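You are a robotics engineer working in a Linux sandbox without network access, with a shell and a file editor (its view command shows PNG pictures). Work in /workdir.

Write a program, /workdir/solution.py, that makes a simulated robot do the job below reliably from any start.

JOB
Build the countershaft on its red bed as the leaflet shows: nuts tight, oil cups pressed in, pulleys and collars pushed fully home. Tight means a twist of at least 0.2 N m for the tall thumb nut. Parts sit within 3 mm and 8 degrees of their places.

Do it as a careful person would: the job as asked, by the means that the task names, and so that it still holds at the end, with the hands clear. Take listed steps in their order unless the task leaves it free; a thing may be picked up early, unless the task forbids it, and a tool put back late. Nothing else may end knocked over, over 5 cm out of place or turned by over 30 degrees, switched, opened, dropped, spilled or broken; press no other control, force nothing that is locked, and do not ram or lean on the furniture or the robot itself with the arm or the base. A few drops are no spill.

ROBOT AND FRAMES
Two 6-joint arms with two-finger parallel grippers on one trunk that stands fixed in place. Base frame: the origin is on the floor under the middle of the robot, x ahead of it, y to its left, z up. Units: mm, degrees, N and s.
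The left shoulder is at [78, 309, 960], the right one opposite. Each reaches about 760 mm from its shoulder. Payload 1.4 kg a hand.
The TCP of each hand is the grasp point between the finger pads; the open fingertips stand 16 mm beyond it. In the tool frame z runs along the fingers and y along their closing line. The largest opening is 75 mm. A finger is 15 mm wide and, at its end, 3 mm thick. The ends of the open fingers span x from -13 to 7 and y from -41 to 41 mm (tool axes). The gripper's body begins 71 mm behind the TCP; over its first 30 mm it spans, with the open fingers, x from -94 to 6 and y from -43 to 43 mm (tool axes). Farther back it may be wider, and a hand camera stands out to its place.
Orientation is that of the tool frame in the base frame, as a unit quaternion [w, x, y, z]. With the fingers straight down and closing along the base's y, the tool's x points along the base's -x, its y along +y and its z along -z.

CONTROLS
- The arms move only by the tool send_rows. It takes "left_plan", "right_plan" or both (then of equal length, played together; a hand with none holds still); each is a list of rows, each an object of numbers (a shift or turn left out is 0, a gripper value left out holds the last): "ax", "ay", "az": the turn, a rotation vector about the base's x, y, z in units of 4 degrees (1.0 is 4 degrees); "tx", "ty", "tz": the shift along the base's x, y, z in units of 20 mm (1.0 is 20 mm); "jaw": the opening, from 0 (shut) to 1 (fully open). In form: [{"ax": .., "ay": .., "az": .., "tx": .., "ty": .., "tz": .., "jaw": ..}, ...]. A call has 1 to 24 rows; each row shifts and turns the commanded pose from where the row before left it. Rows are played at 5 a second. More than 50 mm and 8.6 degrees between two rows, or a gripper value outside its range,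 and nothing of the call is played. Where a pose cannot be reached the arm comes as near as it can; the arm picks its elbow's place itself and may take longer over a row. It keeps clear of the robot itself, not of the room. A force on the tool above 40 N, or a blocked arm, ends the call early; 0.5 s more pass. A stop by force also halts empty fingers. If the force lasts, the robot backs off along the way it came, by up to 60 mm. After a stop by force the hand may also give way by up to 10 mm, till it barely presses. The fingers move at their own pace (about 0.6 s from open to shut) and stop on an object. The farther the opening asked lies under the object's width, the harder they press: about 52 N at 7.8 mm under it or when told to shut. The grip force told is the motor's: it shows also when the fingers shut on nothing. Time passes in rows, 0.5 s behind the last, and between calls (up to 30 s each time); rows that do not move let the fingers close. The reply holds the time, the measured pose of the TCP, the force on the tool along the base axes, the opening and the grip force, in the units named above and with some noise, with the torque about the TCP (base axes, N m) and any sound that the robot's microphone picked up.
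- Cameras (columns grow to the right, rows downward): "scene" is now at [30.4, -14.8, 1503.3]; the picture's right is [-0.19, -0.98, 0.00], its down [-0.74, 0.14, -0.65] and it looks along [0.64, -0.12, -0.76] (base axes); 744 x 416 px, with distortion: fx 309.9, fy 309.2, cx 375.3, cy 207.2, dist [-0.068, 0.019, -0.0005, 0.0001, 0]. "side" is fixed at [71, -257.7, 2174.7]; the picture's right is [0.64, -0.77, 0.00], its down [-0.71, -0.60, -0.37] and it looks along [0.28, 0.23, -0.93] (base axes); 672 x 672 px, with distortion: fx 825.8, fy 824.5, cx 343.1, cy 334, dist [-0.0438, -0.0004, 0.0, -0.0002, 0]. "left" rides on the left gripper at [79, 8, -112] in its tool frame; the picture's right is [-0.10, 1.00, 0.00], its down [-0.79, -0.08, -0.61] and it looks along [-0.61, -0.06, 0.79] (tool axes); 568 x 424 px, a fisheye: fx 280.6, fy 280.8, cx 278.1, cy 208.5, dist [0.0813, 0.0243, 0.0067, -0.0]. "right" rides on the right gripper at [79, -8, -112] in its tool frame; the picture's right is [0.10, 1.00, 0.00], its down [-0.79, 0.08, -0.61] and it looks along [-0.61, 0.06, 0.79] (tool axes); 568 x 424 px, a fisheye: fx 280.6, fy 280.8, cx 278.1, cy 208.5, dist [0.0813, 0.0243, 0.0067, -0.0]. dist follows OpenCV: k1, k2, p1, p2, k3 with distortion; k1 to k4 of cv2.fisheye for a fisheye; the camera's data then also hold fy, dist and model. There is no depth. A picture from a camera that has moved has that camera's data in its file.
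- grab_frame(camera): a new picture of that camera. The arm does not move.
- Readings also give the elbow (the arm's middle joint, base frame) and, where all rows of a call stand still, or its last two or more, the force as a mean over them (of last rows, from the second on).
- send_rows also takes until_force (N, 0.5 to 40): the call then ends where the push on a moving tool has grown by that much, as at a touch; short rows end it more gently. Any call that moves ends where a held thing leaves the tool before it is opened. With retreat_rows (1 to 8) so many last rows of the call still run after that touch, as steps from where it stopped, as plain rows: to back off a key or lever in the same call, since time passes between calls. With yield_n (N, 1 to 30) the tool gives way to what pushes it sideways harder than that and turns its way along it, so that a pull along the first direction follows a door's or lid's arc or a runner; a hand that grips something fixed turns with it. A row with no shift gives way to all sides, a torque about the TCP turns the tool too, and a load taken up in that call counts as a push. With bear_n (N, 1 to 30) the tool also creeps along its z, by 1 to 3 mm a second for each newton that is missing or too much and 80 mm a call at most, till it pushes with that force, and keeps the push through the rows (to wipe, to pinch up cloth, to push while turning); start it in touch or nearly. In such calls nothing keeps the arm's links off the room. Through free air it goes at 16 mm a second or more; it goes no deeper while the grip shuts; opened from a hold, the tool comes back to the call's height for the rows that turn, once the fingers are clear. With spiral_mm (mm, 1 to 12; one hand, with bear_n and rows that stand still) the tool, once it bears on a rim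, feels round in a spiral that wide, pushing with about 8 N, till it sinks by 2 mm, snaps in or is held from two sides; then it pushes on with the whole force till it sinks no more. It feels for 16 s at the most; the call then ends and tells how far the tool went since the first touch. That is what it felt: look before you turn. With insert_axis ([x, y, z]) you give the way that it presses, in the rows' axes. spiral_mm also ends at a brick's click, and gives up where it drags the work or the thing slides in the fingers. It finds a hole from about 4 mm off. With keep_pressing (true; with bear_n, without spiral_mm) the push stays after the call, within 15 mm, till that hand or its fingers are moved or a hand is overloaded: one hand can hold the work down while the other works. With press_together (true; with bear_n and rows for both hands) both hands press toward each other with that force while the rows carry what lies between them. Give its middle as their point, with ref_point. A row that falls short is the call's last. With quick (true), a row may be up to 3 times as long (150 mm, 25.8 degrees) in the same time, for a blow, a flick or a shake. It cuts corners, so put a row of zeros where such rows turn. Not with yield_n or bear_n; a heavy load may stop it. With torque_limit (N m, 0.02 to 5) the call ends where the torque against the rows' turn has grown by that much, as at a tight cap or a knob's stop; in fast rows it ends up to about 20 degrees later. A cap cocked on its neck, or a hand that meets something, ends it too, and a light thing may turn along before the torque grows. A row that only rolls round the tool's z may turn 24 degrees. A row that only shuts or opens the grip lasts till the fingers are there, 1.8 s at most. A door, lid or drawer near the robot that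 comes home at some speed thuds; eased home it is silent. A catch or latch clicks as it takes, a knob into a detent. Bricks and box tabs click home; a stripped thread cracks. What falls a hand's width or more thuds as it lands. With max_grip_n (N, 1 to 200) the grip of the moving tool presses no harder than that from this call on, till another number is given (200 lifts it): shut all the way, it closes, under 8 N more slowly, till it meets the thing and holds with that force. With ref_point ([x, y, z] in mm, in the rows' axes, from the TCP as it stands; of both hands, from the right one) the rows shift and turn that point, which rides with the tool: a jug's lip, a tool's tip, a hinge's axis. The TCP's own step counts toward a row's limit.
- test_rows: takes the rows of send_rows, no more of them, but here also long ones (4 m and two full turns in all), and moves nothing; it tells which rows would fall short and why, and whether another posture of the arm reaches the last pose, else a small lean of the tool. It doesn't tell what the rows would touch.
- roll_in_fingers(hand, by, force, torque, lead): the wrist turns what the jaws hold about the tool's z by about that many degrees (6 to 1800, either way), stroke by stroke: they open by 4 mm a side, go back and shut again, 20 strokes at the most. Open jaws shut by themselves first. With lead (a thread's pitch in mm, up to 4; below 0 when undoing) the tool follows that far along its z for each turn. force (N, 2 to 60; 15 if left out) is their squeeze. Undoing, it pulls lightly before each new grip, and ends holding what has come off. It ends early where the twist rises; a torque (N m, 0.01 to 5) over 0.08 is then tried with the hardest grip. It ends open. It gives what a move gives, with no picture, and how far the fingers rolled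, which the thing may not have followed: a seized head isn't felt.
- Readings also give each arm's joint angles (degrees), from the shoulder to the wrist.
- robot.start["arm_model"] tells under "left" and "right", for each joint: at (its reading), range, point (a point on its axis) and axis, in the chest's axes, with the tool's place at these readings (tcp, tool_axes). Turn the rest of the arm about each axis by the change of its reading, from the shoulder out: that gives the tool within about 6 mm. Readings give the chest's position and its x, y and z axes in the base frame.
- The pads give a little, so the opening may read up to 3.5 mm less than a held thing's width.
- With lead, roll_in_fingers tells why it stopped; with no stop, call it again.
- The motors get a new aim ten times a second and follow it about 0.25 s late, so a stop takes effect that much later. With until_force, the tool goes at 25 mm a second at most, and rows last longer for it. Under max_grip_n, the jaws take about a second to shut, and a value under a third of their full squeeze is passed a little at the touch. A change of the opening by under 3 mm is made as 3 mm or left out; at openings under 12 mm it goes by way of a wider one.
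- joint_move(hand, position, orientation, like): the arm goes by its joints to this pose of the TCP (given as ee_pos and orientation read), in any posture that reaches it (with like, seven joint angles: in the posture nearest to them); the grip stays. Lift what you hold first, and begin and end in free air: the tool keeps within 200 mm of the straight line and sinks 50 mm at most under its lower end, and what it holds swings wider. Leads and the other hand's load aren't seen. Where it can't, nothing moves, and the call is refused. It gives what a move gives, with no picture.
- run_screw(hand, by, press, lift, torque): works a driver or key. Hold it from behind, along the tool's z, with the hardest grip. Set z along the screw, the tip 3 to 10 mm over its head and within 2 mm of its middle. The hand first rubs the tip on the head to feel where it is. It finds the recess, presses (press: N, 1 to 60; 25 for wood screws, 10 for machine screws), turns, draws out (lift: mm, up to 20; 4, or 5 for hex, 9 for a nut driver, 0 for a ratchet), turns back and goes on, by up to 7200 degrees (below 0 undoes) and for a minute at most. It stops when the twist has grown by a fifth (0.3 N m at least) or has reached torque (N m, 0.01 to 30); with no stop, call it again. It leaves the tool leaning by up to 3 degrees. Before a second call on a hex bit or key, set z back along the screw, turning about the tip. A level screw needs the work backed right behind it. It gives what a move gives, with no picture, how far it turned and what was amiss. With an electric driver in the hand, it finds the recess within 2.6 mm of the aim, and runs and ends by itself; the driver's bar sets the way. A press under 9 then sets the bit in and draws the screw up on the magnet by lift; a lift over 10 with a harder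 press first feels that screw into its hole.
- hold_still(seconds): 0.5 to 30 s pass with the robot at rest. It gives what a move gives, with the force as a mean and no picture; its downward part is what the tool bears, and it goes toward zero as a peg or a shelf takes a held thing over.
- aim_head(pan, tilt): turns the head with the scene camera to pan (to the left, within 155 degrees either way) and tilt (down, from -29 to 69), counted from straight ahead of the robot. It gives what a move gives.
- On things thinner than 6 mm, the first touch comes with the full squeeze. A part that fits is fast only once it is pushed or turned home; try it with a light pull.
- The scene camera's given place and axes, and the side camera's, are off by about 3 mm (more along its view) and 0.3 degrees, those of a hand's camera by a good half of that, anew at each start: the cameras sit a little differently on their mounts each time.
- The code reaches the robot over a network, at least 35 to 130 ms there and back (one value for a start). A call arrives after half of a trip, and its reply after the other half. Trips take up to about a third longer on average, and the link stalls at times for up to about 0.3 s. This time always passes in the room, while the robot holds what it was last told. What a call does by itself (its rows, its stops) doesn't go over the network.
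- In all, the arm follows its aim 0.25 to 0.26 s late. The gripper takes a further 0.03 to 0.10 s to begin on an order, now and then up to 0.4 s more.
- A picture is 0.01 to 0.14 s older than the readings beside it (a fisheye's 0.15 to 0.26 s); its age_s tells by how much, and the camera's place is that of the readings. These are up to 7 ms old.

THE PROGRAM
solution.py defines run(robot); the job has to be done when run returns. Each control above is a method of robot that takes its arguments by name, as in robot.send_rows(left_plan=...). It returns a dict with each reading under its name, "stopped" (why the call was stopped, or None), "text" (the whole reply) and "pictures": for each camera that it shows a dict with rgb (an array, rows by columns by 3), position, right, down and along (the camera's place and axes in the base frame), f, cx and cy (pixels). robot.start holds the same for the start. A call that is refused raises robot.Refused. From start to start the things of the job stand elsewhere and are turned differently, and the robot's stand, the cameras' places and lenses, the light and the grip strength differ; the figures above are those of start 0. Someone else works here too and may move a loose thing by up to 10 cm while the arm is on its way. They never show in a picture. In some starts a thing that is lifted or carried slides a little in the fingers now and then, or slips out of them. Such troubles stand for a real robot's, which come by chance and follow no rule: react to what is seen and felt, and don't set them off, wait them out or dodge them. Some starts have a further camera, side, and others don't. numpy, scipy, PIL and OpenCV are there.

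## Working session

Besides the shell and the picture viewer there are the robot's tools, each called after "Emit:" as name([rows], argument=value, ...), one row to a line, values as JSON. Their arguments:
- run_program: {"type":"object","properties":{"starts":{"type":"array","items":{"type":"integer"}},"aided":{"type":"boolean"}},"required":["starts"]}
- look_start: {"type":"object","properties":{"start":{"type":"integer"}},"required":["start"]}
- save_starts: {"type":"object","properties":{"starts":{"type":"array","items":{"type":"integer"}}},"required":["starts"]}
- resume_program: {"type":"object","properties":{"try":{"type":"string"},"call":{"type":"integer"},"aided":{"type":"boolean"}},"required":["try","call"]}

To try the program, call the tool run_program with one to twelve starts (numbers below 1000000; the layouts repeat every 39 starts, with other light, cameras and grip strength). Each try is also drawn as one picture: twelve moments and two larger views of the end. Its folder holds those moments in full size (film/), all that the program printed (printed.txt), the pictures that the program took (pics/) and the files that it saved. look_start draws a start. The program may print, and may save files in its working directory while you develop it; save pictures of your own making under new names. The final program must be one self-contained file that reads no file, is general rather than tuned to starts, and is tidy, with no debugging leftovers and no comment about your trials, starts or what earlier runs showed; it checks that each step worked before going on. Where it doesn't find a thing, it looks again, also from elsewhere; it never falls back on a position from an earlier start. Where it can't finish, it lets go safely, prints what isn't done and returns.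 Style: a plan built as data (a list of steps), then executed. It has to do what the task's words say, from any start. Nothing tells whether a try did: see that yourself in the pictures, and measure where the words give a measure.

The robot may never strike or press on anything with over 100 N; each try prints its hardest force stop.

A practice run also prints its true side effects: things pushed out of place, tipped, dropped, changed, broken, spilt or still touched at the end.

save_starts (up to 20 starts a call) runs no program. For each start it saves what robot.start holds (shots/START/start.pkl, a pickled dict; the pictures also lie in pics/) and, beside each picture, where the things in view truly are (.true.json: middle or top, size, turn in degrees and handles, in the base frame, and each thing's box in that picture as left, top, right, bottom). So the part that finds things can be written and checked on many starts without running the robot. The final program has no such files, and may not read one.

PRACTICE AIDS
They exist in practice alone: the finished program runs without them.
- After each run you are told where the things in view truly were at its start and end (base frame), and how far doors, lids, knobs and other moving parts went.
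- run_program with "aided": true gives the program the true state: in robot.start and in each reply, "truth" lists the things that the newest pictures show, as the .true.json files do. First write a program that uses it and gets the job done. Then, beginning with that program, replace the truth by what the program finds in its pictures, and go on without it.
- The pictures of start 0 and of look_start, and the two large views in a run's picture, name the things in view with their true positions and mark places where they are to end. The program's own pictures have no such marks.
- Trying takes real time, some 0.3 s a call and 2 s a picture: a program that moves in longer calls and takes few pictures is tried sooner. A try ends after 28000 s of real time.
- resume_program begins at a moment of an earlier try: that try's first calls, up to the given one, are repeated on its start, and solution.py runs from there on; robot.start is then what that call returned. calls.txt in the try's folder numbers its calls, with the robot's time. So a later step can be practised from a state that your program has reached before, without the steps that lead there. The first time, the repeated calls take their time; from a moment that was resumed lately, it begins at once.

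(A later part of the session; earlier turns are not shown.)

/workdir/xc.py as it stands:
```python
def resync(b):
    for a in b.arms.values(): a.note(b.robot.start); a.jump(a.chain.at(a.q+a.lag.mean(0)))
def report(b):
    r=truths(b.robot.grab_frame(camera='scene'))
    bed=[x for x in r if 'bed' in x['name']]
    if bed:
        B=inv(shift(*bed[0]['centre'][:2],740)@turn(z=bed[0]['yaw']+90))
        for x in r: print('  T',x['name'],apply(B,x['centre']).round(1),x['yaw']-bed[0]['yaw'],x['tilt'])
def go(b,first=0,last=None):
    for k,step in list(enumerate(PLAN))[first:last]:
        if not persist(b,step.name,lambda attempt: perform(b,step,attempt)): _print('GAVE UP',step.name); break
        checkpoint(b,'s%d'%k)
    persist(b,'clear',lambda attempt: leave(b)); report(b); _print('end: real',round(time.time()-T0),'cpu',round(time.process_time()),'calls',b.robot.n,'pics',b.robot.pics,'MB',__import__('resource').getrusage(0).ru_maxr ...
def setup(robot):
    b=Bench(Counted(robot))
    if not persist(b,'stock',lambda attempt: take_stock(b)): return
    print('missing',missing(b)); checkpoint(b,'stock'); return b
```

```bash
cd /workdir; wc -l src/*.py dev.py xc.py x8.py x14.py; cat mk.sh; cat src/a_math.py src/d_arm.py
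```

```text
   183 src/a_math.py
   191 src/b_shapes.py
   260 src/c_vision.py
   229 src/d_arm.py
    79 src/e_kinds.py
   194 src/f_world.py
   115 src/g_routes.py
   286 src/h_moves.py
   249 src/i_steps.py
   114 src/j_plan.py
    77 dev.py
    17 xc.py
     1 x8.py
     6 x14.py
  2001 total
#!/bin/bash
cd /workdir; cat src/[a-x]_*.py dev.py xc.py $1 > solution.py; python3 -m py_compile solution.py
"""Builds the countershaft on its bed.

Lengths are in mm, angles in degrees, forces in N. A pose is a 4 x 4 matrix. In the frame of the
bed and of every part, y runs along the shaft and z points up.
"""
import collections
import copy
import functools
import itertools

import cv2
import numpy as np
from scipy import ndimage
from scipy.spatial.transform import Rotation

SIDES = {'left': 1, 'right': -1}
UP = np.array([0., 0, 1])
NEVER = -np.inf


class Trouble(Exception):
    """A step did not come out as it should."""


# ---------------------------------------------------------------- poses

def pose(place=(0, 0, 0), axes=None):
    T = np.eye(4)
    T[:3, 3] = place
    if axes is not None:
        T[:3, :3] = axes
    return T


def shift(x=0., y=0., z=0.):
    return pose((x, y, z))


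def turn(x=0., y=0., z=0.):
    return pose(axes=cv2.Rodrigues(np.radians([x, y, z]).astype(float))[0])


def twist(six):
    return shift(*six[:3]) @ turn(*six[3:])


def untwist(T):
    return np.r_[T[:3, 3], Rotation.from_matrix(T[:3, :3]).as_rotvec(degrees=True)]


def inv(T):
    return pose(-T[:3, :3].T @ T[:3, 3], T[:3, :3].T)


def rigid(T):
    """A pose without the shear that rounding leaves in it."""
    U, _, V = np.linalg.svd(T[:3, :3])
    return pose(T[:3, 3], U @ V)


def apply(T, points):
    return np.asarray(points, float) @ T[..., :3, :3].swapaxes(-1, -2) + (T[:, None, :3, 3] if T.ndim > 2 else T[:3, 3])


def gap(A, B):
    """The shift and turn from pose A to pose B, along the base's axes."""
    return np.r_[B[:3, 3] - A[:3, 3], untwist(B @ inv(A))[3:]]


def moved(T, six):
    return pose(T[:3, 3] + six[:3], turn(*six[3:])[:3, :3] @ T[:3, :3])


def heading(T):
    return np.degrees(np.arctan2(-T[0, 1], T[1, 1]))


def aim(tilt, yaw=0., roll=0.):
    """Tool axes: the fingers lean by tilt from straight down toward the direction yaw."""
    return turn(z=yaw) @ turn(y=180 - tilt) @ turn(z=roll)


def norm(v):
    return np.linalg.norm(v, axis=-1)


def unit(v):
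    return v / (norm(v)[..., None] + 1e-12)


def grid(*values):
    """Every combination of the values, one to a row."""
    return np.stack(np.meshgrid(*values, indexing='ij'), -1).reshape(-1, len(values)).astype(float)


def angle_between(A, B):
    return np.degrees(np.arccos(np.clip(((A * B)[..., :3, :3].sum((-1, -2)) - 1) / 2, -1, 1)))


class Chain:
    """The joints of one arm."""
    JOINTS = [0, 1, 3, 4, 5, 6]

    def __init__(self, start, hand):
        model = start['arm_model'][hand]
        chest = rigid(pose(start['chest position'], np.transpose(start['chest axes'])))
        self.rest, self.limits, axes, points = (
            np.array(model[key], float)[self.JOINTS] for key in ('at', 'range', 'axis', 'point'))
        self.axes = unit(axes @ chest[:3, :3].T)
        self.points = apply(chest, points)
        self.tool = chest @ rigid(pose(model['tcp'], np.transpose(model['tool_axes'])))

    def bent(self, flaws):
        """This chain with its joints' zeros, its base's place and turn, and its tool's place off by flaws."""
        other, base = copy.copy(self), shift(*self.points[0]) @ twist(flaws[6:12]) @ shift(*-self.points[0])
        other.rest, other.tool = self.rest - flaws[:6], base @ self.tool @ shift(*flaws[12:])
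        other.axes, other.points = self.axes @ base[:3, :3].T, apply(base, self.points)
        return other

    def rates(self, q):
        """The tool's shift and turn for a unit of each flaw."""
        T, J = self.forward(q)
        base = np.eye(6)
        base[:3, 3:] = np.radians(np.cross(np.eye(3), T[:3, 3] - self.points[0])).T
        return np.hstack([J, base, np.eye(6, 3) @ T[:3, :3]])

    def forward(self, q):
        """The tool's pose, and its shift and turn for a degree of each joint."""
        T, axes, points = np.eye(4), np.empty((6, 3)), np.empty((6, 3))
        for k in range(6):
            axes[k], points[k] = T[:3, :3] @ self.axes[k], apply(T, self.points[k])
            R = cv2.Rodrigues(self.axes[k] * np.radians(q[k] - self.rest[k]))[0]
            T = T @ pose(self.points[k] - R @ self.points[k], R)
        T = T @ self.tool
        return T, np.vstack([np.radians(np.cross(axes, T[:3, 3] - points)).T, axes.T])

    def at(self, q):
        return self.forward(q)[0]

    def angles(self, goals):
        """Joint angles for an array of poses, to about a degree. Out of reach, the elbow's is 0."""
        mirror = np.where([1, 0, 0, 0, 1, 1], -np.sign(self.axes[0, 2]), 1)
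        down, side, _, _, fore, roll = self.axes * mirror[:, None]
        base = inv(pose(self.points[0], np.c_[np.cross(down, side), side, -down]))
        wrist = self.points[5] + roll * ((self.points[4] - self.points[5]) @ roll)
        shoulder, *links = np.diff(apply(base, [*self.points[:4], wrist]) @ [1, 0, 1j])
        before, after = np.c_[fore, side, np.cross(fore, side)], np.c_[fore, np.cross(roll, fore), roll]
        change = base @ goals.reshape(-1, 4, 4) @ inv(self.tool)
        x, y, z = (change @ [*wrist, 1]).T[:3]
        yaw = np.arctan2(y, x)
        R = (base[:3, :3] @ before).T @ Rotation.from_euler('z', -yaw[:, None]).as_matrix() @ change[:, :3, :3] @ after
        pitch, swing = np.arctan2(R[:, 0, 2], R[:, 2, 2]), np.arcsin(side @ roll) - np.arcsin(R[:, 1, 2].clip(-1, 1))
        span = np.hypot(x, y) + 1j * z - links[2] * np.exp(-1j * pitch) - shoulder
        upper, lower, far = abs(links[0]), abs(links[1]), np.abs(span)
        arm = upper * span / far * np.exp(1j * np.arccos(((upper ** 2 + far ** 2 - lower ** 2) / (2 * upper * far)).clip(-1, 1)))
        first, second = np.angle(links[0] / arm), np.angle(links[1] / (span - arm))
        turns = [-yaw, first, second - first, pitch - second, swing, np.arctan2(R[:, 1, 0], R[:, 1, 1])]
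        q = self.rest + mirror * np.degrees(turns).T
        middle = self.limits.mean(1)
        return ((q - middle + 180) % 360 - 180 + middle).reshape(*goals.shape[:-2], 6)

    def solve(self, goal, q=None):
        """Exact joint angles for a pose, or None."""
        q = self.angles(goal) if q is None else np.array(q, float)
        for _ in range(40):
            T, J = self.forward(q)
            miss = gap(T, goal)
            if np.abs(miss).max() < .005:
                return q
            step = np.linalg.solve(J.T @ J + .002 * np.eye(6), J.T @ miss)
            q += step * min(1, 20 / np.abs(step).max())
            q[2] = max(q[2], 2)
        return None

    def room(self, q):
        """How far the nearest joint is from its end."""
        return np.minimum(q - self.limits[:, 0], self.limits[:, 1] - q).min(-1)

    def ease(self, goals):
        """How well poses are reached: 0 if with room to spare, less if barely, NEVER if not."""
        q = self.angles(goals)
        spare = np.minimum(self.room(q) - 14, (q[..., 2] - 50) * .4)
        return np.where(spare > -10, np.minimum(spare, 0) / 3, NEVER)


# ---------------------------------------------------------------- one arm

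OPEN, TIP, PAD = 75., 16., 11.
CLEAR_ROWS = 281  # beyond these, a hand's camera sees the gripper's body
ROW = np.repeat([20., 4.], 3)
FINGER = np.array([  # along the tool's z: front edge, thickness, back edge
    (15.5, 6.5, 2.6, -6.5), (4, 6.5, 4.7, -17.1), (-3, 6.6, 5.8, -21.7), (-12, 6.7, 7.5, -27.4),
    (-25, 7, 12.6, -35.4), (-40, 7, 18.8, -60), (-50, 8, 23, -92), (-70, 8, 28, -94)])


def finger_edges(opening):
    """Points and tangents on the outlines of both fingers, in the tool frame."""
    z, front, thickness, back = FINGER[:5].T
    at, lines = np.linspace(0, 4, 44), []
    for side in (-1, 1):
        for nodes in ((front, side * (opening / 2 + thickness), z), (back, side * opening / 2 + 0 * z, z)):
            lines.append(np.stack([np.interp(at, range(5), n) for n in nodes], 1))
        lines.append(np.array([(6.5, side * (opening / 2 + y), 16) for y in (.6, .7, .8)]))
    return np.vstack(lines), unit(np.vstack([np.gradient(line, axis=0) for line in lines]))


class Arm:
    """A soft arm. Its joints stop short of their orders by friction. `chain` is the arm as it is read and
    ordered, `body` the arm as it truly is, learnt from its camera."""
    STIFFNESS = np.radians([80, 80, 80, 10, 10, 10])
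    FRICTION = np.array([.3, 1.1, .7, .5, .42, .42])
    FLEX = np.array([.1, .045, .045, .03, .11, .07])
    PLAY = np.array([.14, 0, 0, 0, .015, .03])
    FLAWS = np.array([0, 1, 0, 0, 0, 0, 0, 0, 0, 0, -.9, 0, .2, .2, -2.7])
    DOUBT = np.array([.6, .6, .3, 3, 3, 3, 9, 7, 3, .2, .5, .3, .5, .5, 1])
    DRIFT = np.array([.01, .01, .01, .04, .04, .04, .4, .4, .4, 0, 0, 0, 0, 0, 0])

    def __init__(self, robot, hand):
        self.robot, self.hand, self.side = robot, hand, SIDES[hand]
        self.chain = Chain(robot.start, hand)
        self.flaws, self.doubt, self.last_seen = self.FLAWS, np.diag(self.DOUBT ** 2), np.eye(4)
        self.body = self.chain.bent(self.flaws)
        self.snaps, self.trained = 0, False
        self.note(robot.start)
        self.order, self.sent = self.q, self.chain.at(self.q)
        self.lag = np.array([-self.FRICTION, self.FRICTION])
        self.held, self.grip, self.width, self.source, self.load = None, None, 0., None, 0.
        self.find_mount(Picture(robot.start['pictures'][hand]))

    def note(self, reply):
        w, x, y, z = reply[self.hand + '_orientation']
        read = pose(reply[self.hand + '_ee_pos'], Rotation.from_quat([x, y, z, w]).as_matrix())
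        q = np.array(reply[self.hand + '_joint angles'])[Chain.JOINTS]
        T, J = self.chain.forward(q)
        trust = np.repeat([.16, .5], 3)
        self.q = q + np.linalg.solve((J.T * trust) @ J + np.eye(6), J.T @ (trust * gap(T, read)))
        self.opening = reply[self.hand + '_gripper_width']
        self.reply = reply
        self.snaps += reply.get('text', '').count('snap')

    def find_mount(self, picture):
        """Places the camera on the hand by the outlines of the open fingers."""
        M = inv(picture.T) @ self.chain.at(self.q)
        points, tangents = finger_edges(self.opening)
        tangents = tangents @ M[:3, :3].T
        changes = grid(np.arange(-7, 7.1, .5), np.arange(-7, 7.1, .5), (-4, 0, 4), [0], [0], [0])
        M = twist(changes[picture.scan(apply(M, points), tangents, np.eye(4), changes, 1.2).argmax()]) @ M
        for width in (2, 1.5, 1, .7):
            pixels, normals, rate = picture.across(apply(M, points), tangents)
            steps = picture.steps(pixels, normals, 2.5 * width, np.ones(len(points)))
            M = shift(*snap((normals[:, None] @ rate)[:, 0], *steps, width, np.full(3, .2), 0)[0]) @ M
        self.mount = inv(M)

    def view(self):
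        """A new picture of the hand's camera: with the fingers ruled out, and with only the gripper's body."""
        picture = Picture(self.robot.grab_frame(camera=self.hand)['pictures'][self.hand], CLEAR_ROWS)
        picture.T = self.tool @ self.mount
        z, front, thickness, back = FINGER.T
        sections = [np.array([np.c_[x, side * (self.opening / 2 + t), z] for x in (front, back) for t in (0 * z, thickness)])
                    for side in (-1, 1)]
        fingers = picture.cover([apply(inv(self.mount), s[:, k:k + 2].reshape(-1, 3)) for s in sections for k in range(len(z) - 1)])
        return picture.without(ndimage.maximum_filter(fingers, 7)), picture

    @property
    def pads(self):
        """A frame between the pads, with y along their closing line and x level."""
        tool = self.tool
        level = unit(np.cross(tool[:3, 1], UP))
        return pose(apply(tool, (0, 0, PAD)), np.c_[level, tool[:3, 1], np.cross(level, tool[:3, 1])])

    @property
    def carried(self):
        """The pose of the held thing."""
        return self.tool @ self.grip

    @property
    def emptied(self):
        return self.opening < self.width - 4

    @property
    def pull(self):
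        """For each joint, which way its motor draws it, from -1 to 1."""
        return np.clip((self.order - self.q - self.sag - self.lag.mean(0)) / (.6 * self.FRICTION), -1, 1)

    @property
    def joints(self):
        """The joints' angles, allowing for their play and give."""
        return self.q - self.PLAY * self.pull - self.FLEX * (self.order - self.q)

    @property
    def tool(self):
        return self.body.at(self.joints)

    @property
    def sag(self):
        return self.strain(self.load * UP)

    @property
    def eased(self):
        """The order under which the arm bears its load, pushes on nothing and stays where it is."""
        return self.q + self.sag + self.lag.mean(0) + np.array([.7, .3, .3, .3, .6, .6]) * self.FRICTION * self.pull

    def learn(self, tool):
        """Corrects the body by a pose of the tool that was seen."""
        way = min(1, .05 + norm(gap(self.last_seen, tool) * np.repeat([1, 3], 3)) / 100)
        doubt, before = self.doubt + way * np.diag(self.DRIFT ** 2), self.flaws
        for _ in range(3):
            rates = self.body.rates(self.joints)
            gain = doubt @ rates.T @ np.linalg.inv(rates @ doubt @ rates.T + np.diag(np.repeat([.03, .01], 3) ** 2))
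            self.flaws = before + gain @ (gap(self.tool, tool) + rates @ (self.flaws - before))
            self.body = self.chain.bent(self.flaws)
        self.doubt, self.last_seen = doubt - gain @ rates @ doubt, tool

    def strain(self, force, point=None, torque=(0, 0, 0)):
        """How far the orders must lead the joints to exert a force at a point."""
        T, J = self.body.forward(self.q)
        moment = np.cross(np.zeros(3) if point is None else point - T[:3, 3], force) / 1000 + torque
        return (np.degrees(J[:3].T @ force) / 1000 + J[3:].T @ moment) / self.STIFFNESS

    def send(self, orders, openings=()):
        """Plays joint orders, one to a row, or more rows where one would be too long."""
        rows = []
        for k, order in enumerate(orders):
            step = gap(self.sent, self.chain.at(order))
            for between in np.linspace(self.order, order, 2 + int(max(norm(step[:3]) / 45, norm(step[3:]) / 8)))[1:]:
                row = np.round(gap(self.sent, self.chain.at(between)) / ROW * 200) / 200
                row *= not np.array_equal(order, self.order)
                self.sent = moved(self.sent, row * ROW)
                rows.append(dict(zip(('tx', 'ty', 'tz', 'ax', 'ay', 'az'), row.tolist())))
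                if k < len(openings) and openings[k] is not None:
                    rows[-1]['jaw'] = float(np.clip(openings[k] / OPEN, 0, 1))
            self.order = np.array(order)
        for k in range(0, len(rows), 24):
            self.note(self.robot.send_rows(**{self.hand + '_plan': rows[k:k + 24]}))
            if self.reply['stopped']:
                why = self.reply['stopped']
                self.jump(self.chain.at(self.q + self.lag.mean(0)))
                raise Trouble(why)
            if self.held and self.emptied:
                raise Trouble(f'the {self.held.kind} has left the fingers')

    def jump(self, T):
        """Goes to a pose in free air by the joints. From then on the order is known exactly."""
        x, y, z, w = Rotation.from_matrix(T[:3, :3]).as_quat()
        self.note(self.robot.joint_move(hand=self.hand, position=T[:3, 3].tolist(), orientation=[w, x, y, z]))
        self.order, self.sent = self.chain.solve(T, self.q), T

    def posture(self, T, near=None):
        """True joint angles for a pose."""
        q = self.body.solve(T, near)
        if q is None or self.chain.room(q) < 1.5:
            raise Trouble(f'the {self.hand} arm cannot reach {np.round(T[:3, 3])}')
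        return q

    def trace(self, poses):
        """True joint angles from here through the poses."""
        return list(itertools.accumulate(poses, lambda q, T: self.posture(T, q), initial=self.joints))

    def line(self, goals, pace):
        """Poses along straight lines through the goals, easing in and out."""
        poses = [self.tool, *goals]
        steps = [gap(a, b) for a, b in zip(poses, poses[1:])]
        marks = np.cumsum([0] + [max(norm(s[:3]), 5 * norm(s[3:]), .01) for s in steps])
        share = np.linspace(0, 1, 3 + int(1.3 * marks[-1] / pace))[1:]
        for at in marks[-1] * (share - .12 * np.sin(2 * np.pi * share)):
            k = min(np.searchsorted(marks, at), len(steps)) - 1
            yield moved(poses[k], steps[k] * (at - marks[k]) / (marks[k + 1] - marks[k]))

    def lead(self, path):
        """Orders for a path of true joint angles, allowing for friction, play and load."""
        orders, side, anchor = [], self.pull, path[0]
        for q in path[1:]:
            stirs = np.abs(q - anchor) > .05
            side, anchor = np.where(stirs, np.sign(q - anchor), side), np.where(stirs, q, anchor)
            lag = self.lag.mean(0) + side * (self.lag[1] - self.lag[0]) / 2
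            lag += np.degrees(self.chain.forward(q)[1][2]) * self.load / 1000 / self.STIFFNESS
            orders.append(q + self.PLAY * side + (1 + self.FLEX) * lag)
        return orders

    def move(self, *goals, pace=35., opening=None, free=True):
        path = self.trace(self.line(goals, pace))
        orders = self.lead(path)
        self.send(orders + orders[-1:], [opening])
        if free and (np.abs(self.order - self.q - self.sag - self.lag.mean(0)) > 2 * self.FRICTION + 1).any():
            raise Trouble(f'something is in the way of the {self.hand} arm')
        travel = path[-1] - path[-4:][0]
        for k in np.nonzero(free & (np.abs(travel) > self.FRICTION) & (travel * (path[-1] - path[-2]) > 0))[0]:
            end, limit = int(travel[k] > 0), self.FRICTION[k]
            change = np.clip(self.order[k] - self.q[k] - self.sag[k] - self.lag[end, k], -limit, limit)
            self.lag[[end, 1 - end], k] += [.25 * change, .05 * change]

    def reach(self, goal, point=(0, 0, 0), across=1., upright=2., tries=6):
        """Comes to a pose, again and again, till a point of the tool frame is near enough."""
        extra = np.zeros(6)
        for _ in range(tries):
            miss = gap(self.tool @ shift(*point), goal @ shift(*point))
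            if norm(miss[:2]) < across and abs(miss[2]) < upright and norm(miss[3:]) < 2:
                return True
            start, end = self.trace([goal])
            order = self.lead([start, end])[0] + extra * np.sign(end - start)
            self.send([order, order])
            stuck = np.abs(self.joints - start) < np.minimum(.3 * np.abs(end - start) - .03, .1)
            extra = np.where(stuck, extra + .15 * self.FRICTION, 0)
        return False

    def jaws(self, opening):
        self.send([self.eased] * 4, [None, None, None, opening])

    def press(self, force, point, shares=(.25, .5, .75, 1, 1, 1), start=None):
        """Pushes with a point of the hand, rising to the force by shares."""
        start, push = self.order if start is None else start, self.strain(force, point)
        self.send([start + share * push for share in shares])
```

```bash
cd /workdir; cat src/e_kinds.py src/f_world.py
```

```text
# ---------------------------------------------------------------- how the parts lie and how they are held

# `twins` turn a thing into itself. `kit` lists how it is laid out: its attitude, its height over the ground and
# what holds it there. `rests` list how else it may lie: its attitude, and the turns from there at which it may
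# be let go to end up so.
Kind = collections.namedtuple('Kind', 'material twins kit weight holds rests', defaults=(0, (), ()))
Hold = collections.namedtuple('Hold', 'cost width T')
LEVEL, ROUND = np.eye(4), range(-180, 180, 5)


def about(axis, angles):
    return np.array([turn(**{axis: a}) for a in angles])


def pinch(point, axes, short=0.):
    """The tool's pose with its fingertips so far short of a point."""
    return shift(*point) @ axes @ shift(z=-TIP - short)


def fan(width, point, short, cost=0., tilts=ROUND, yaw=0.):
    """Holds that lean more or less about the closing line."""
    return [Hold(cost, width, pinch(point, aim(t, yaw), short)) for t in tilts]


def stem(material, weight, width, height, holder, lift, lean):
    """A round part that stands upright and is held by its head."""
    rests = [(turn(x=90), about('x', (-30, 0, 30))), (turn(x=lean), []), (turn(x=180), about('x', (-25, 0)))]
    return Kind(material, about('z', range(0, 360, 15)), [(LEVEL, lift, holder)], weight,
                fan(width, (0, 0, height), -5) + fan(width, (0, 0, height), -2.5, 2), rests)


def ring(kind, material, weight, short):
    """A ring that stands on its edge and is held by its faces, or else by its rim."""
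    radius, half, _ = SHAPES[kind].corners.max(0)
    holds = fan(2 * half, (0, 0, 0), short, tilts=(0, 5)) if short else []
    for depth, cost in ((7, 0), (5, 1), (2.5, 3)):
        holds += fan(2 * radius, (0, half - 1.2, 0), -depth, cost + 8 * bool(short), range(0, 181, 10), -90)
    return Kind(material, WHEEL, [(LEVEL, .3, 'chocks')], weight, holds, [(turn(x=90), about('x', (0, 20)))])


HALF_TURN = about('z', (0, 180))
WHEEL = (about('y', range(0, 360, 10))[:, None] @ HALF_TURN).reshape(-1, 4, 4)
KINDS = {
    'bed': Kind('red', HALF_TURN, [(LEVEL, 0, None)]),
    'tray': Kind('wood', HALF_TURN, [(LEVEL, 0, None)]),
    'rest': Kind('wood', HALF_TURN, [(LEVEL, 0, None)]),
    'shell': Kind('bronze', HALF_TURN, [(LEVEL, 4.4, 'blocks'), (turn(y=180), 0, None)], .3,
                  fan(34.8, (0, 0, -13), -.5, tilts=range(-90, 91, 3)) + fan(34.8, (0, 0, 0), 13.2, tilts=range(117, 244, 3))
                  + fan(35, (0, 0, -2), -5, 6, yaw=90) + fan(35, (0, 0, -2.5), 0, 8, range(165, 196, 5), 90),
                  [(LEVEL, about('y', (0, 50, 95))), (turn(y=180), about('y', (0, 35))), (turn(x=90), about('x', (-12, 0, 12)))]),
    'cap': Kind('red', HALF_TURN, [(LEVEL, 0, None)], 1.2,
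                sum((fan(28, (x, 0, 0), 19.5, abs(x) / 4, range(-69, 70, 3)) for x in (-11, 0, 11)), fan(28, (0, 0, 19), -4, 4)),
                [(LEVEL, [LEVEL]), (turn(x=90), []), (turn(y=180), [])]),
    'shaft': Kind('steel', WHEEL, [(LEVEL, 10.5, None)], 5, fan(24, (0, 0, 0), -8, tilts=range(-45, 46, 15), yaw=90),
                  [(LEVEL, [])]),
    'nut': stem('black', .4, 24.6, 23, 'peg', 0, 73.4),
    'oil cup': stem('brass', .2, 16.5, 20, 'socket', 2, 80),
    'spacer': ring('spacer', 'brass', .3, None),
    'collar': ring('collar', 'black', .5, 9.8),
    'vee pulley': ring('vee pulley', 'steel', 2.5, 11.5),
    'flanged pulley': ring('flanged pulley', 'steel', 3.2, 11.5),
}


def standing(kind, axes, lift=0.):
    """The pose of a thing in an attitude with its middle over the origin and its lowest point at a height."""
    x, y, _ = apply(axes, SHAPES[kind].centre)
    return shift(-x, -y, lift - apply(axes, SHAPES[kind].corners)[:, 2].min()) @ axes


def headings(kind, axes, step):
    """The turns about the upright that make a thing in an attitude look different."""
    turns = []
    for yaw in about('z', np.arange(-90, 270, step)):
        if all(angle_between(yaw @ axes, other @ axes @ KINDS[kind].twins).min() > 6 for other in turns):
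            turns.append(yaw)
    return turns


# ---------------------------------------------------------------- the bench as it is known

NEW, STILL, CAMERA = (1.5, 1.5, 0, 0, 0, .7), (.15, .15, 0, 0, 0, .1), (2, 2, 2, .6, .6, .6)  # slacks
SURE = 1.08
FURNITURE = {'bed': 1, 'tray': 2, 'rest': 1}
WORK_AREA = (395, 770), (-420, 500)


class Relief:
    """How high things stand over the bench, with a margin round them."""
    CORNER, SIZE = np.array([300, -620]), (1300, 600)

    def __init__(self, things, margin=0):
        heights = np.full(self.SIZE, BENCH, np.float32)
        faces = [face for t in things for slab in t.shape.slabs for face in slab.faces(t.T)]
        for corners in sorted(faces, key=lambda c: c[:, 2].max()):
            cv2.fillConvexPoly(heights, np.round(corners[:, :2] - self.CORNER).astype(np.int32), corners[:, 2].max())
        self.heights = cv2.dilate(heights, cv2.getStructuringElement(cv2.MORPH_ELLIPSE, (2 * margin + 1,) * 2))

    def under(self, points):
        u, v = np.clip(np.round(points[..., :2] - self.CORNER), 0, np.array(self.SIZE[::-1]) - 1).astype(int).T
        return self.heights[v, u].T

    def chart(self, step):
        """The points of the work area, by x and y."""
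        x, y = (np.arange(*limits, step) for limits in WORK_AREA)
        flat = grid(x, y)
        return np.c_[flat, self.under(flat)].reshape(len(x), len(y), 3)


class Scene:
    """The things on the bench, and how to find them in pictures."""

    def __init__(self):
        self.things, self.holders = [], []

    def all(self, *kinds):
        return [t for t in self.things if t.kind in kinds]

    def near(self, point, reach, without=None):
        return [t for t in self.things if t is not without and norm(t.middle - point) < t.shape.radius + reach]

    def blockers(self, picture, thing):
        holders = [t for t in self.holders if norm(t.middle - thing.middle) < 40]
        return [picture.solid(t) for t in self.near(thing.middle, thing.shape.radius + 70, thing) + holders]

    def distance(self, points, without=None):
        """How far points are from the bench's top and the things on it, up to 15."""
        near = np.maximum(points[..., 2] - BENCH, BENCH_EDGE - points[..., 0]).clip(max=15)
        for thing in self.things + self.holders:
            if thing is not without:
                corners = apply(thing.T, thing.shape.corners)
                close = ((points > corners.min(0) - 15) & (points < corners.max(0) + 15)).all(-1)
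                near[close] = np.minimum(near[close], thing.shape.distance(apply(inv(thing.T), points[close])))
        return near

    def colour(self, picture, kind, without=None):
        """How likely each pixel shows a kind's material, and where none of the other things is in the way."""
        material = KINDS[kind].material
        others = [t for t in self.things if t is not without and (t.kind not in FURNITURE or KINDS[t.kind].material == material)]
        clear = picture.free & picture.bench & ~picture.silhouette(others)
        return picture.stuff(material) * clear, clear

    def evidence(self, pictures, thing):
        """How well a thing's edges and colour agree with the pictures, up to 2. NaN if none shows enough of it."""
        scores, sizes = [], []
        for picture in pictures:
            if picture.free[picture.spots(apply(thing.T, thing.shape.corners))].mean() > .7:
                trial = refine(Thing(thing.kind, thing.T, (1, 1, 0, 0, 0, 1)), [(picture, self.blockers(picture, thing))], (1.5, 1, .7))
                own, (colour, clear) = picture.silhouette([trial]), self.colour(picture, thing.kind, thing)
                if clear[own].sum() > .6 * own.sum() + 30:
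                    around = ndimage.maximum_filter(own, 13)
                    scores.append(trial.match + 2 * colour[own].sum() / (clear[own].sum() + colour[around].sum()))
                    sizes.append(own.sum())
        return np.average(scores, weights=sizes) - .04 / len(scores) if scores else np.nan

    def detect(self, picture, kind, ways):
        """Things of a kind that a picture may show besides the known ones, lying in one of the ways given."""
        radius, size = SHAPES[kind].radius, np.ptp(SHAPES[kind].corners, axis=0).min()
        ground = Relief([] if kind in FURNITURE else self.all(*FURNITURE)).chart(3)
        far = norm(ground - picture.T[:3, 3])
        shown = self.colour(picture, kind)[0][picture.spots(ground.reshape(-1, 3) + min(.7 * size, 25) * UP)]
        density = ndimage.gaussian_filter(shown.reshape(far.shape), radius / 8)
        peaks = (density == ndimage.maximum_filter(density, int(radius / 2))) & (density > .06) & (far < 300 + 12 * radius * (radius > 50))
        span = np.linspace(-1, 1, 21) * (6 + radius / 2.4)
        changes = grid(span, span, [0], [0], [0], np.linspace(-6, 6, 3 if radius < 50 else 5))
        for k in np.argsort(-density[peaks])[:5]:
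            for axes, lift, holder in ways:
                things = [Thing(kind, shift(*ground[peaks][k]) @ yaw @ standing(kind, axes, lift), (2, 2, 0, 0, 0, 4), holder)
                          for yaw in headings(kind, axes, 15)]
                blockers = self.blockers(picture, things[0])
                if radius > 50:
                    blur = max(1.3, round(.06 * span[-1] * picture.focal[0] / far[peaks][k]))
                    things = seek(picture, things, changes, blockers, 3, blur)
                yield from seek(picture, things, changes / (4 if radius > 50 else 1), blockers, 2)

    def candidates(self, picture, kinds, fallen):
        """What a picture may show of some kinds, laid out or else fallen in any way; the likeliest first."""
        found = [(self.evidence([picture], thing), thing) for kind in kinds for thing in
                 self.detect(picture, kind, KINDS[kind].kit + [(axes, 0, None) for axes, _ in KINDS[kind].rests if fallen])]
        return [thing for _, thing in sorted((f for f in found if f[0] > SURE - .2 * fallen), key=lambda f: -f[0])]

    def identify(self, pictures, wanted, fallen=False):
        """Adds as many things of each kind as are wanted, if the pictures show them; gives them."""
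        found = [(0, thing) for picture in pictures for thing in self.candidates(picture, wanted, fallen)[:12 if fallen else None]]
        for _, thing in found * fallen:
            leaning = Thing(thing.kind, thing.T, (2, 2, 2, 8, 8, 8))
            found.append((.07, refine(leaning, [(p, self.blockers(p, thing)) for p in pictures], (4, 3, 2, 1.3, .9, .7))))
        scores = np.nan_to_num([self.evidence(pictures, thing) - doubt for doubt, thing in found])
        added, wanted = [], collections.Counter(wanted)
        for k in np.argsort(-scores):
            thing = found[k][1]
            apart = all(t.shape.distance(apply(inv(t.T), thing.middle)) > 5 and norm(t.middle - thing.middle) > 18 for t in added)
            if apart or fallen and (scores > scores[k]).sum() < 5: print('    cand', thing.kind, round(scores[k], 2), thing.middle.round(1), thing.T[2, :3], found[k][0], 'taken' * bool(apart and scores[k] > SURE and wanted[thing.kind]))  #D
            if scores[k] > SURE and wanted[thing.kind] and apart:
                wanted[thing.kind] -= 1
                thing.loosen(NEW)
                added.append(thing)
        self.things += added
        return added


class Bench(Scene):
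    """The scene with the robot at work in it."""

    def __init__(self, robot):
        super().__init__()
        self.robot = robot
        self.arms = {hand: Arm(robot, hand) for hand in SIDES}
        self.placed, self.busy, self.doubtful = {}, None, None

    @property
    def snaps(self):
        return sum(arm.snaps for arm in self.arms.values())

    def loose(self):
        return [t for t in self.things if t.kind not in FURNITURE and t not in self.placed.values()]

    def unseat(self, thing):
        self.placed = {name: t for name, t in self.placed.items() if t is not thing}

    def lose(self, thing):
        """Strikes out a thing that is not where it was thought to be."""
        self.unseat(thing)
        self.things, self.doubtful = [t for t in self.things if t is not thing], thing.middle

    def glance(self, arm):
        """Takes a picture with the hand's camera, and corrects the arm's body and the things by it. Gives it with
        the fingers ruled out and as it is. Its `match` is 0 if it does not show what is known."""
        picture, bare = arm.view()
        things = self.near(picture.T[:3, 3], 330 if arm.trained else 600)
        held = [(arm.held.shape, inv(arm.mount) @ arm.grip)] if arm.held else []
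        for wide in (False, True)[not arm.trained:]:
            if things and picture.match < .62:
                trial, copies = copy.copy(picture), [copy.copy(t) for t in things]
                if wide:
                    register(trial, copies)
                match = fit(trial, copies, held, CAMERA)
                jump = gap(arm.tool, trial.T @ inv(arm.mount))
                if match < .62: print('    fit', wide, round(match, 2), jump.round(1))  #D
                if match > max(picture.match, .45) and (norm(jump * np.repeat([1, 5], 3)) < 120 * (match - .38) if arm.trained else match > .55):
                    picture.match, bare.T, fitted = match, trial.T, copies
        if picture.match:
            picture.T = bare.T
            arm.learn(picture.T @ inv(arm.mount))
            for thing, other in zip(things, fitted):
                thing.T = other.T
        return picture, bare

    def look(self, arm, slid=(.1, .1, .3, .1, .3, .1)):
        """A glance that has to show what is known, and that also corrects the grip on a held thing."""
        picture, bare = self.glance(arm)
        if not picture.match:
            raise Trouble('the bench does not look as it did')
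        if arm.held:
            self.check_grip(arm, bare, slid)
        return picture

    def check_grip(self, arm, picture, slack):
        """Fits the held thing, which can only slide and turn between the pads."""
        thing = arm.held
        thing.T = arm.carried
        thing.loosen(slack, arm.pads)
        blockers = self.blockers(picture, thing)
        best = refine(thing, [(picture, blockers)], (1.3, .9, .7))
        if self.distance(apply(thing.T, thing.shape.corners)).min() > 2:
            thing.loosen((.3, .1, 1, .1, 1.5, .1), arm.pads)
            guesses = [thing.after([0, 0, 0, 0, angle, 0]) for angle in range(-18, 19, 6)]
            slid = seek(picture, guesses, grid(range(-4, 5), [0], range(-12, 3), [0], (-2, 0, 2), [0]), blockers)[0]
            print('    grip', round(best.match, 2), round(slid.match, 2), untwist(inv(arm.pads) @ slid.T @ thing.pivot).round(1))  #D
            best = slid if slid.match > best.match + .1 else best
        thing.T, thing.match, arm.grip = best.T, best.match, inv(arm.tool) @ best.T
```

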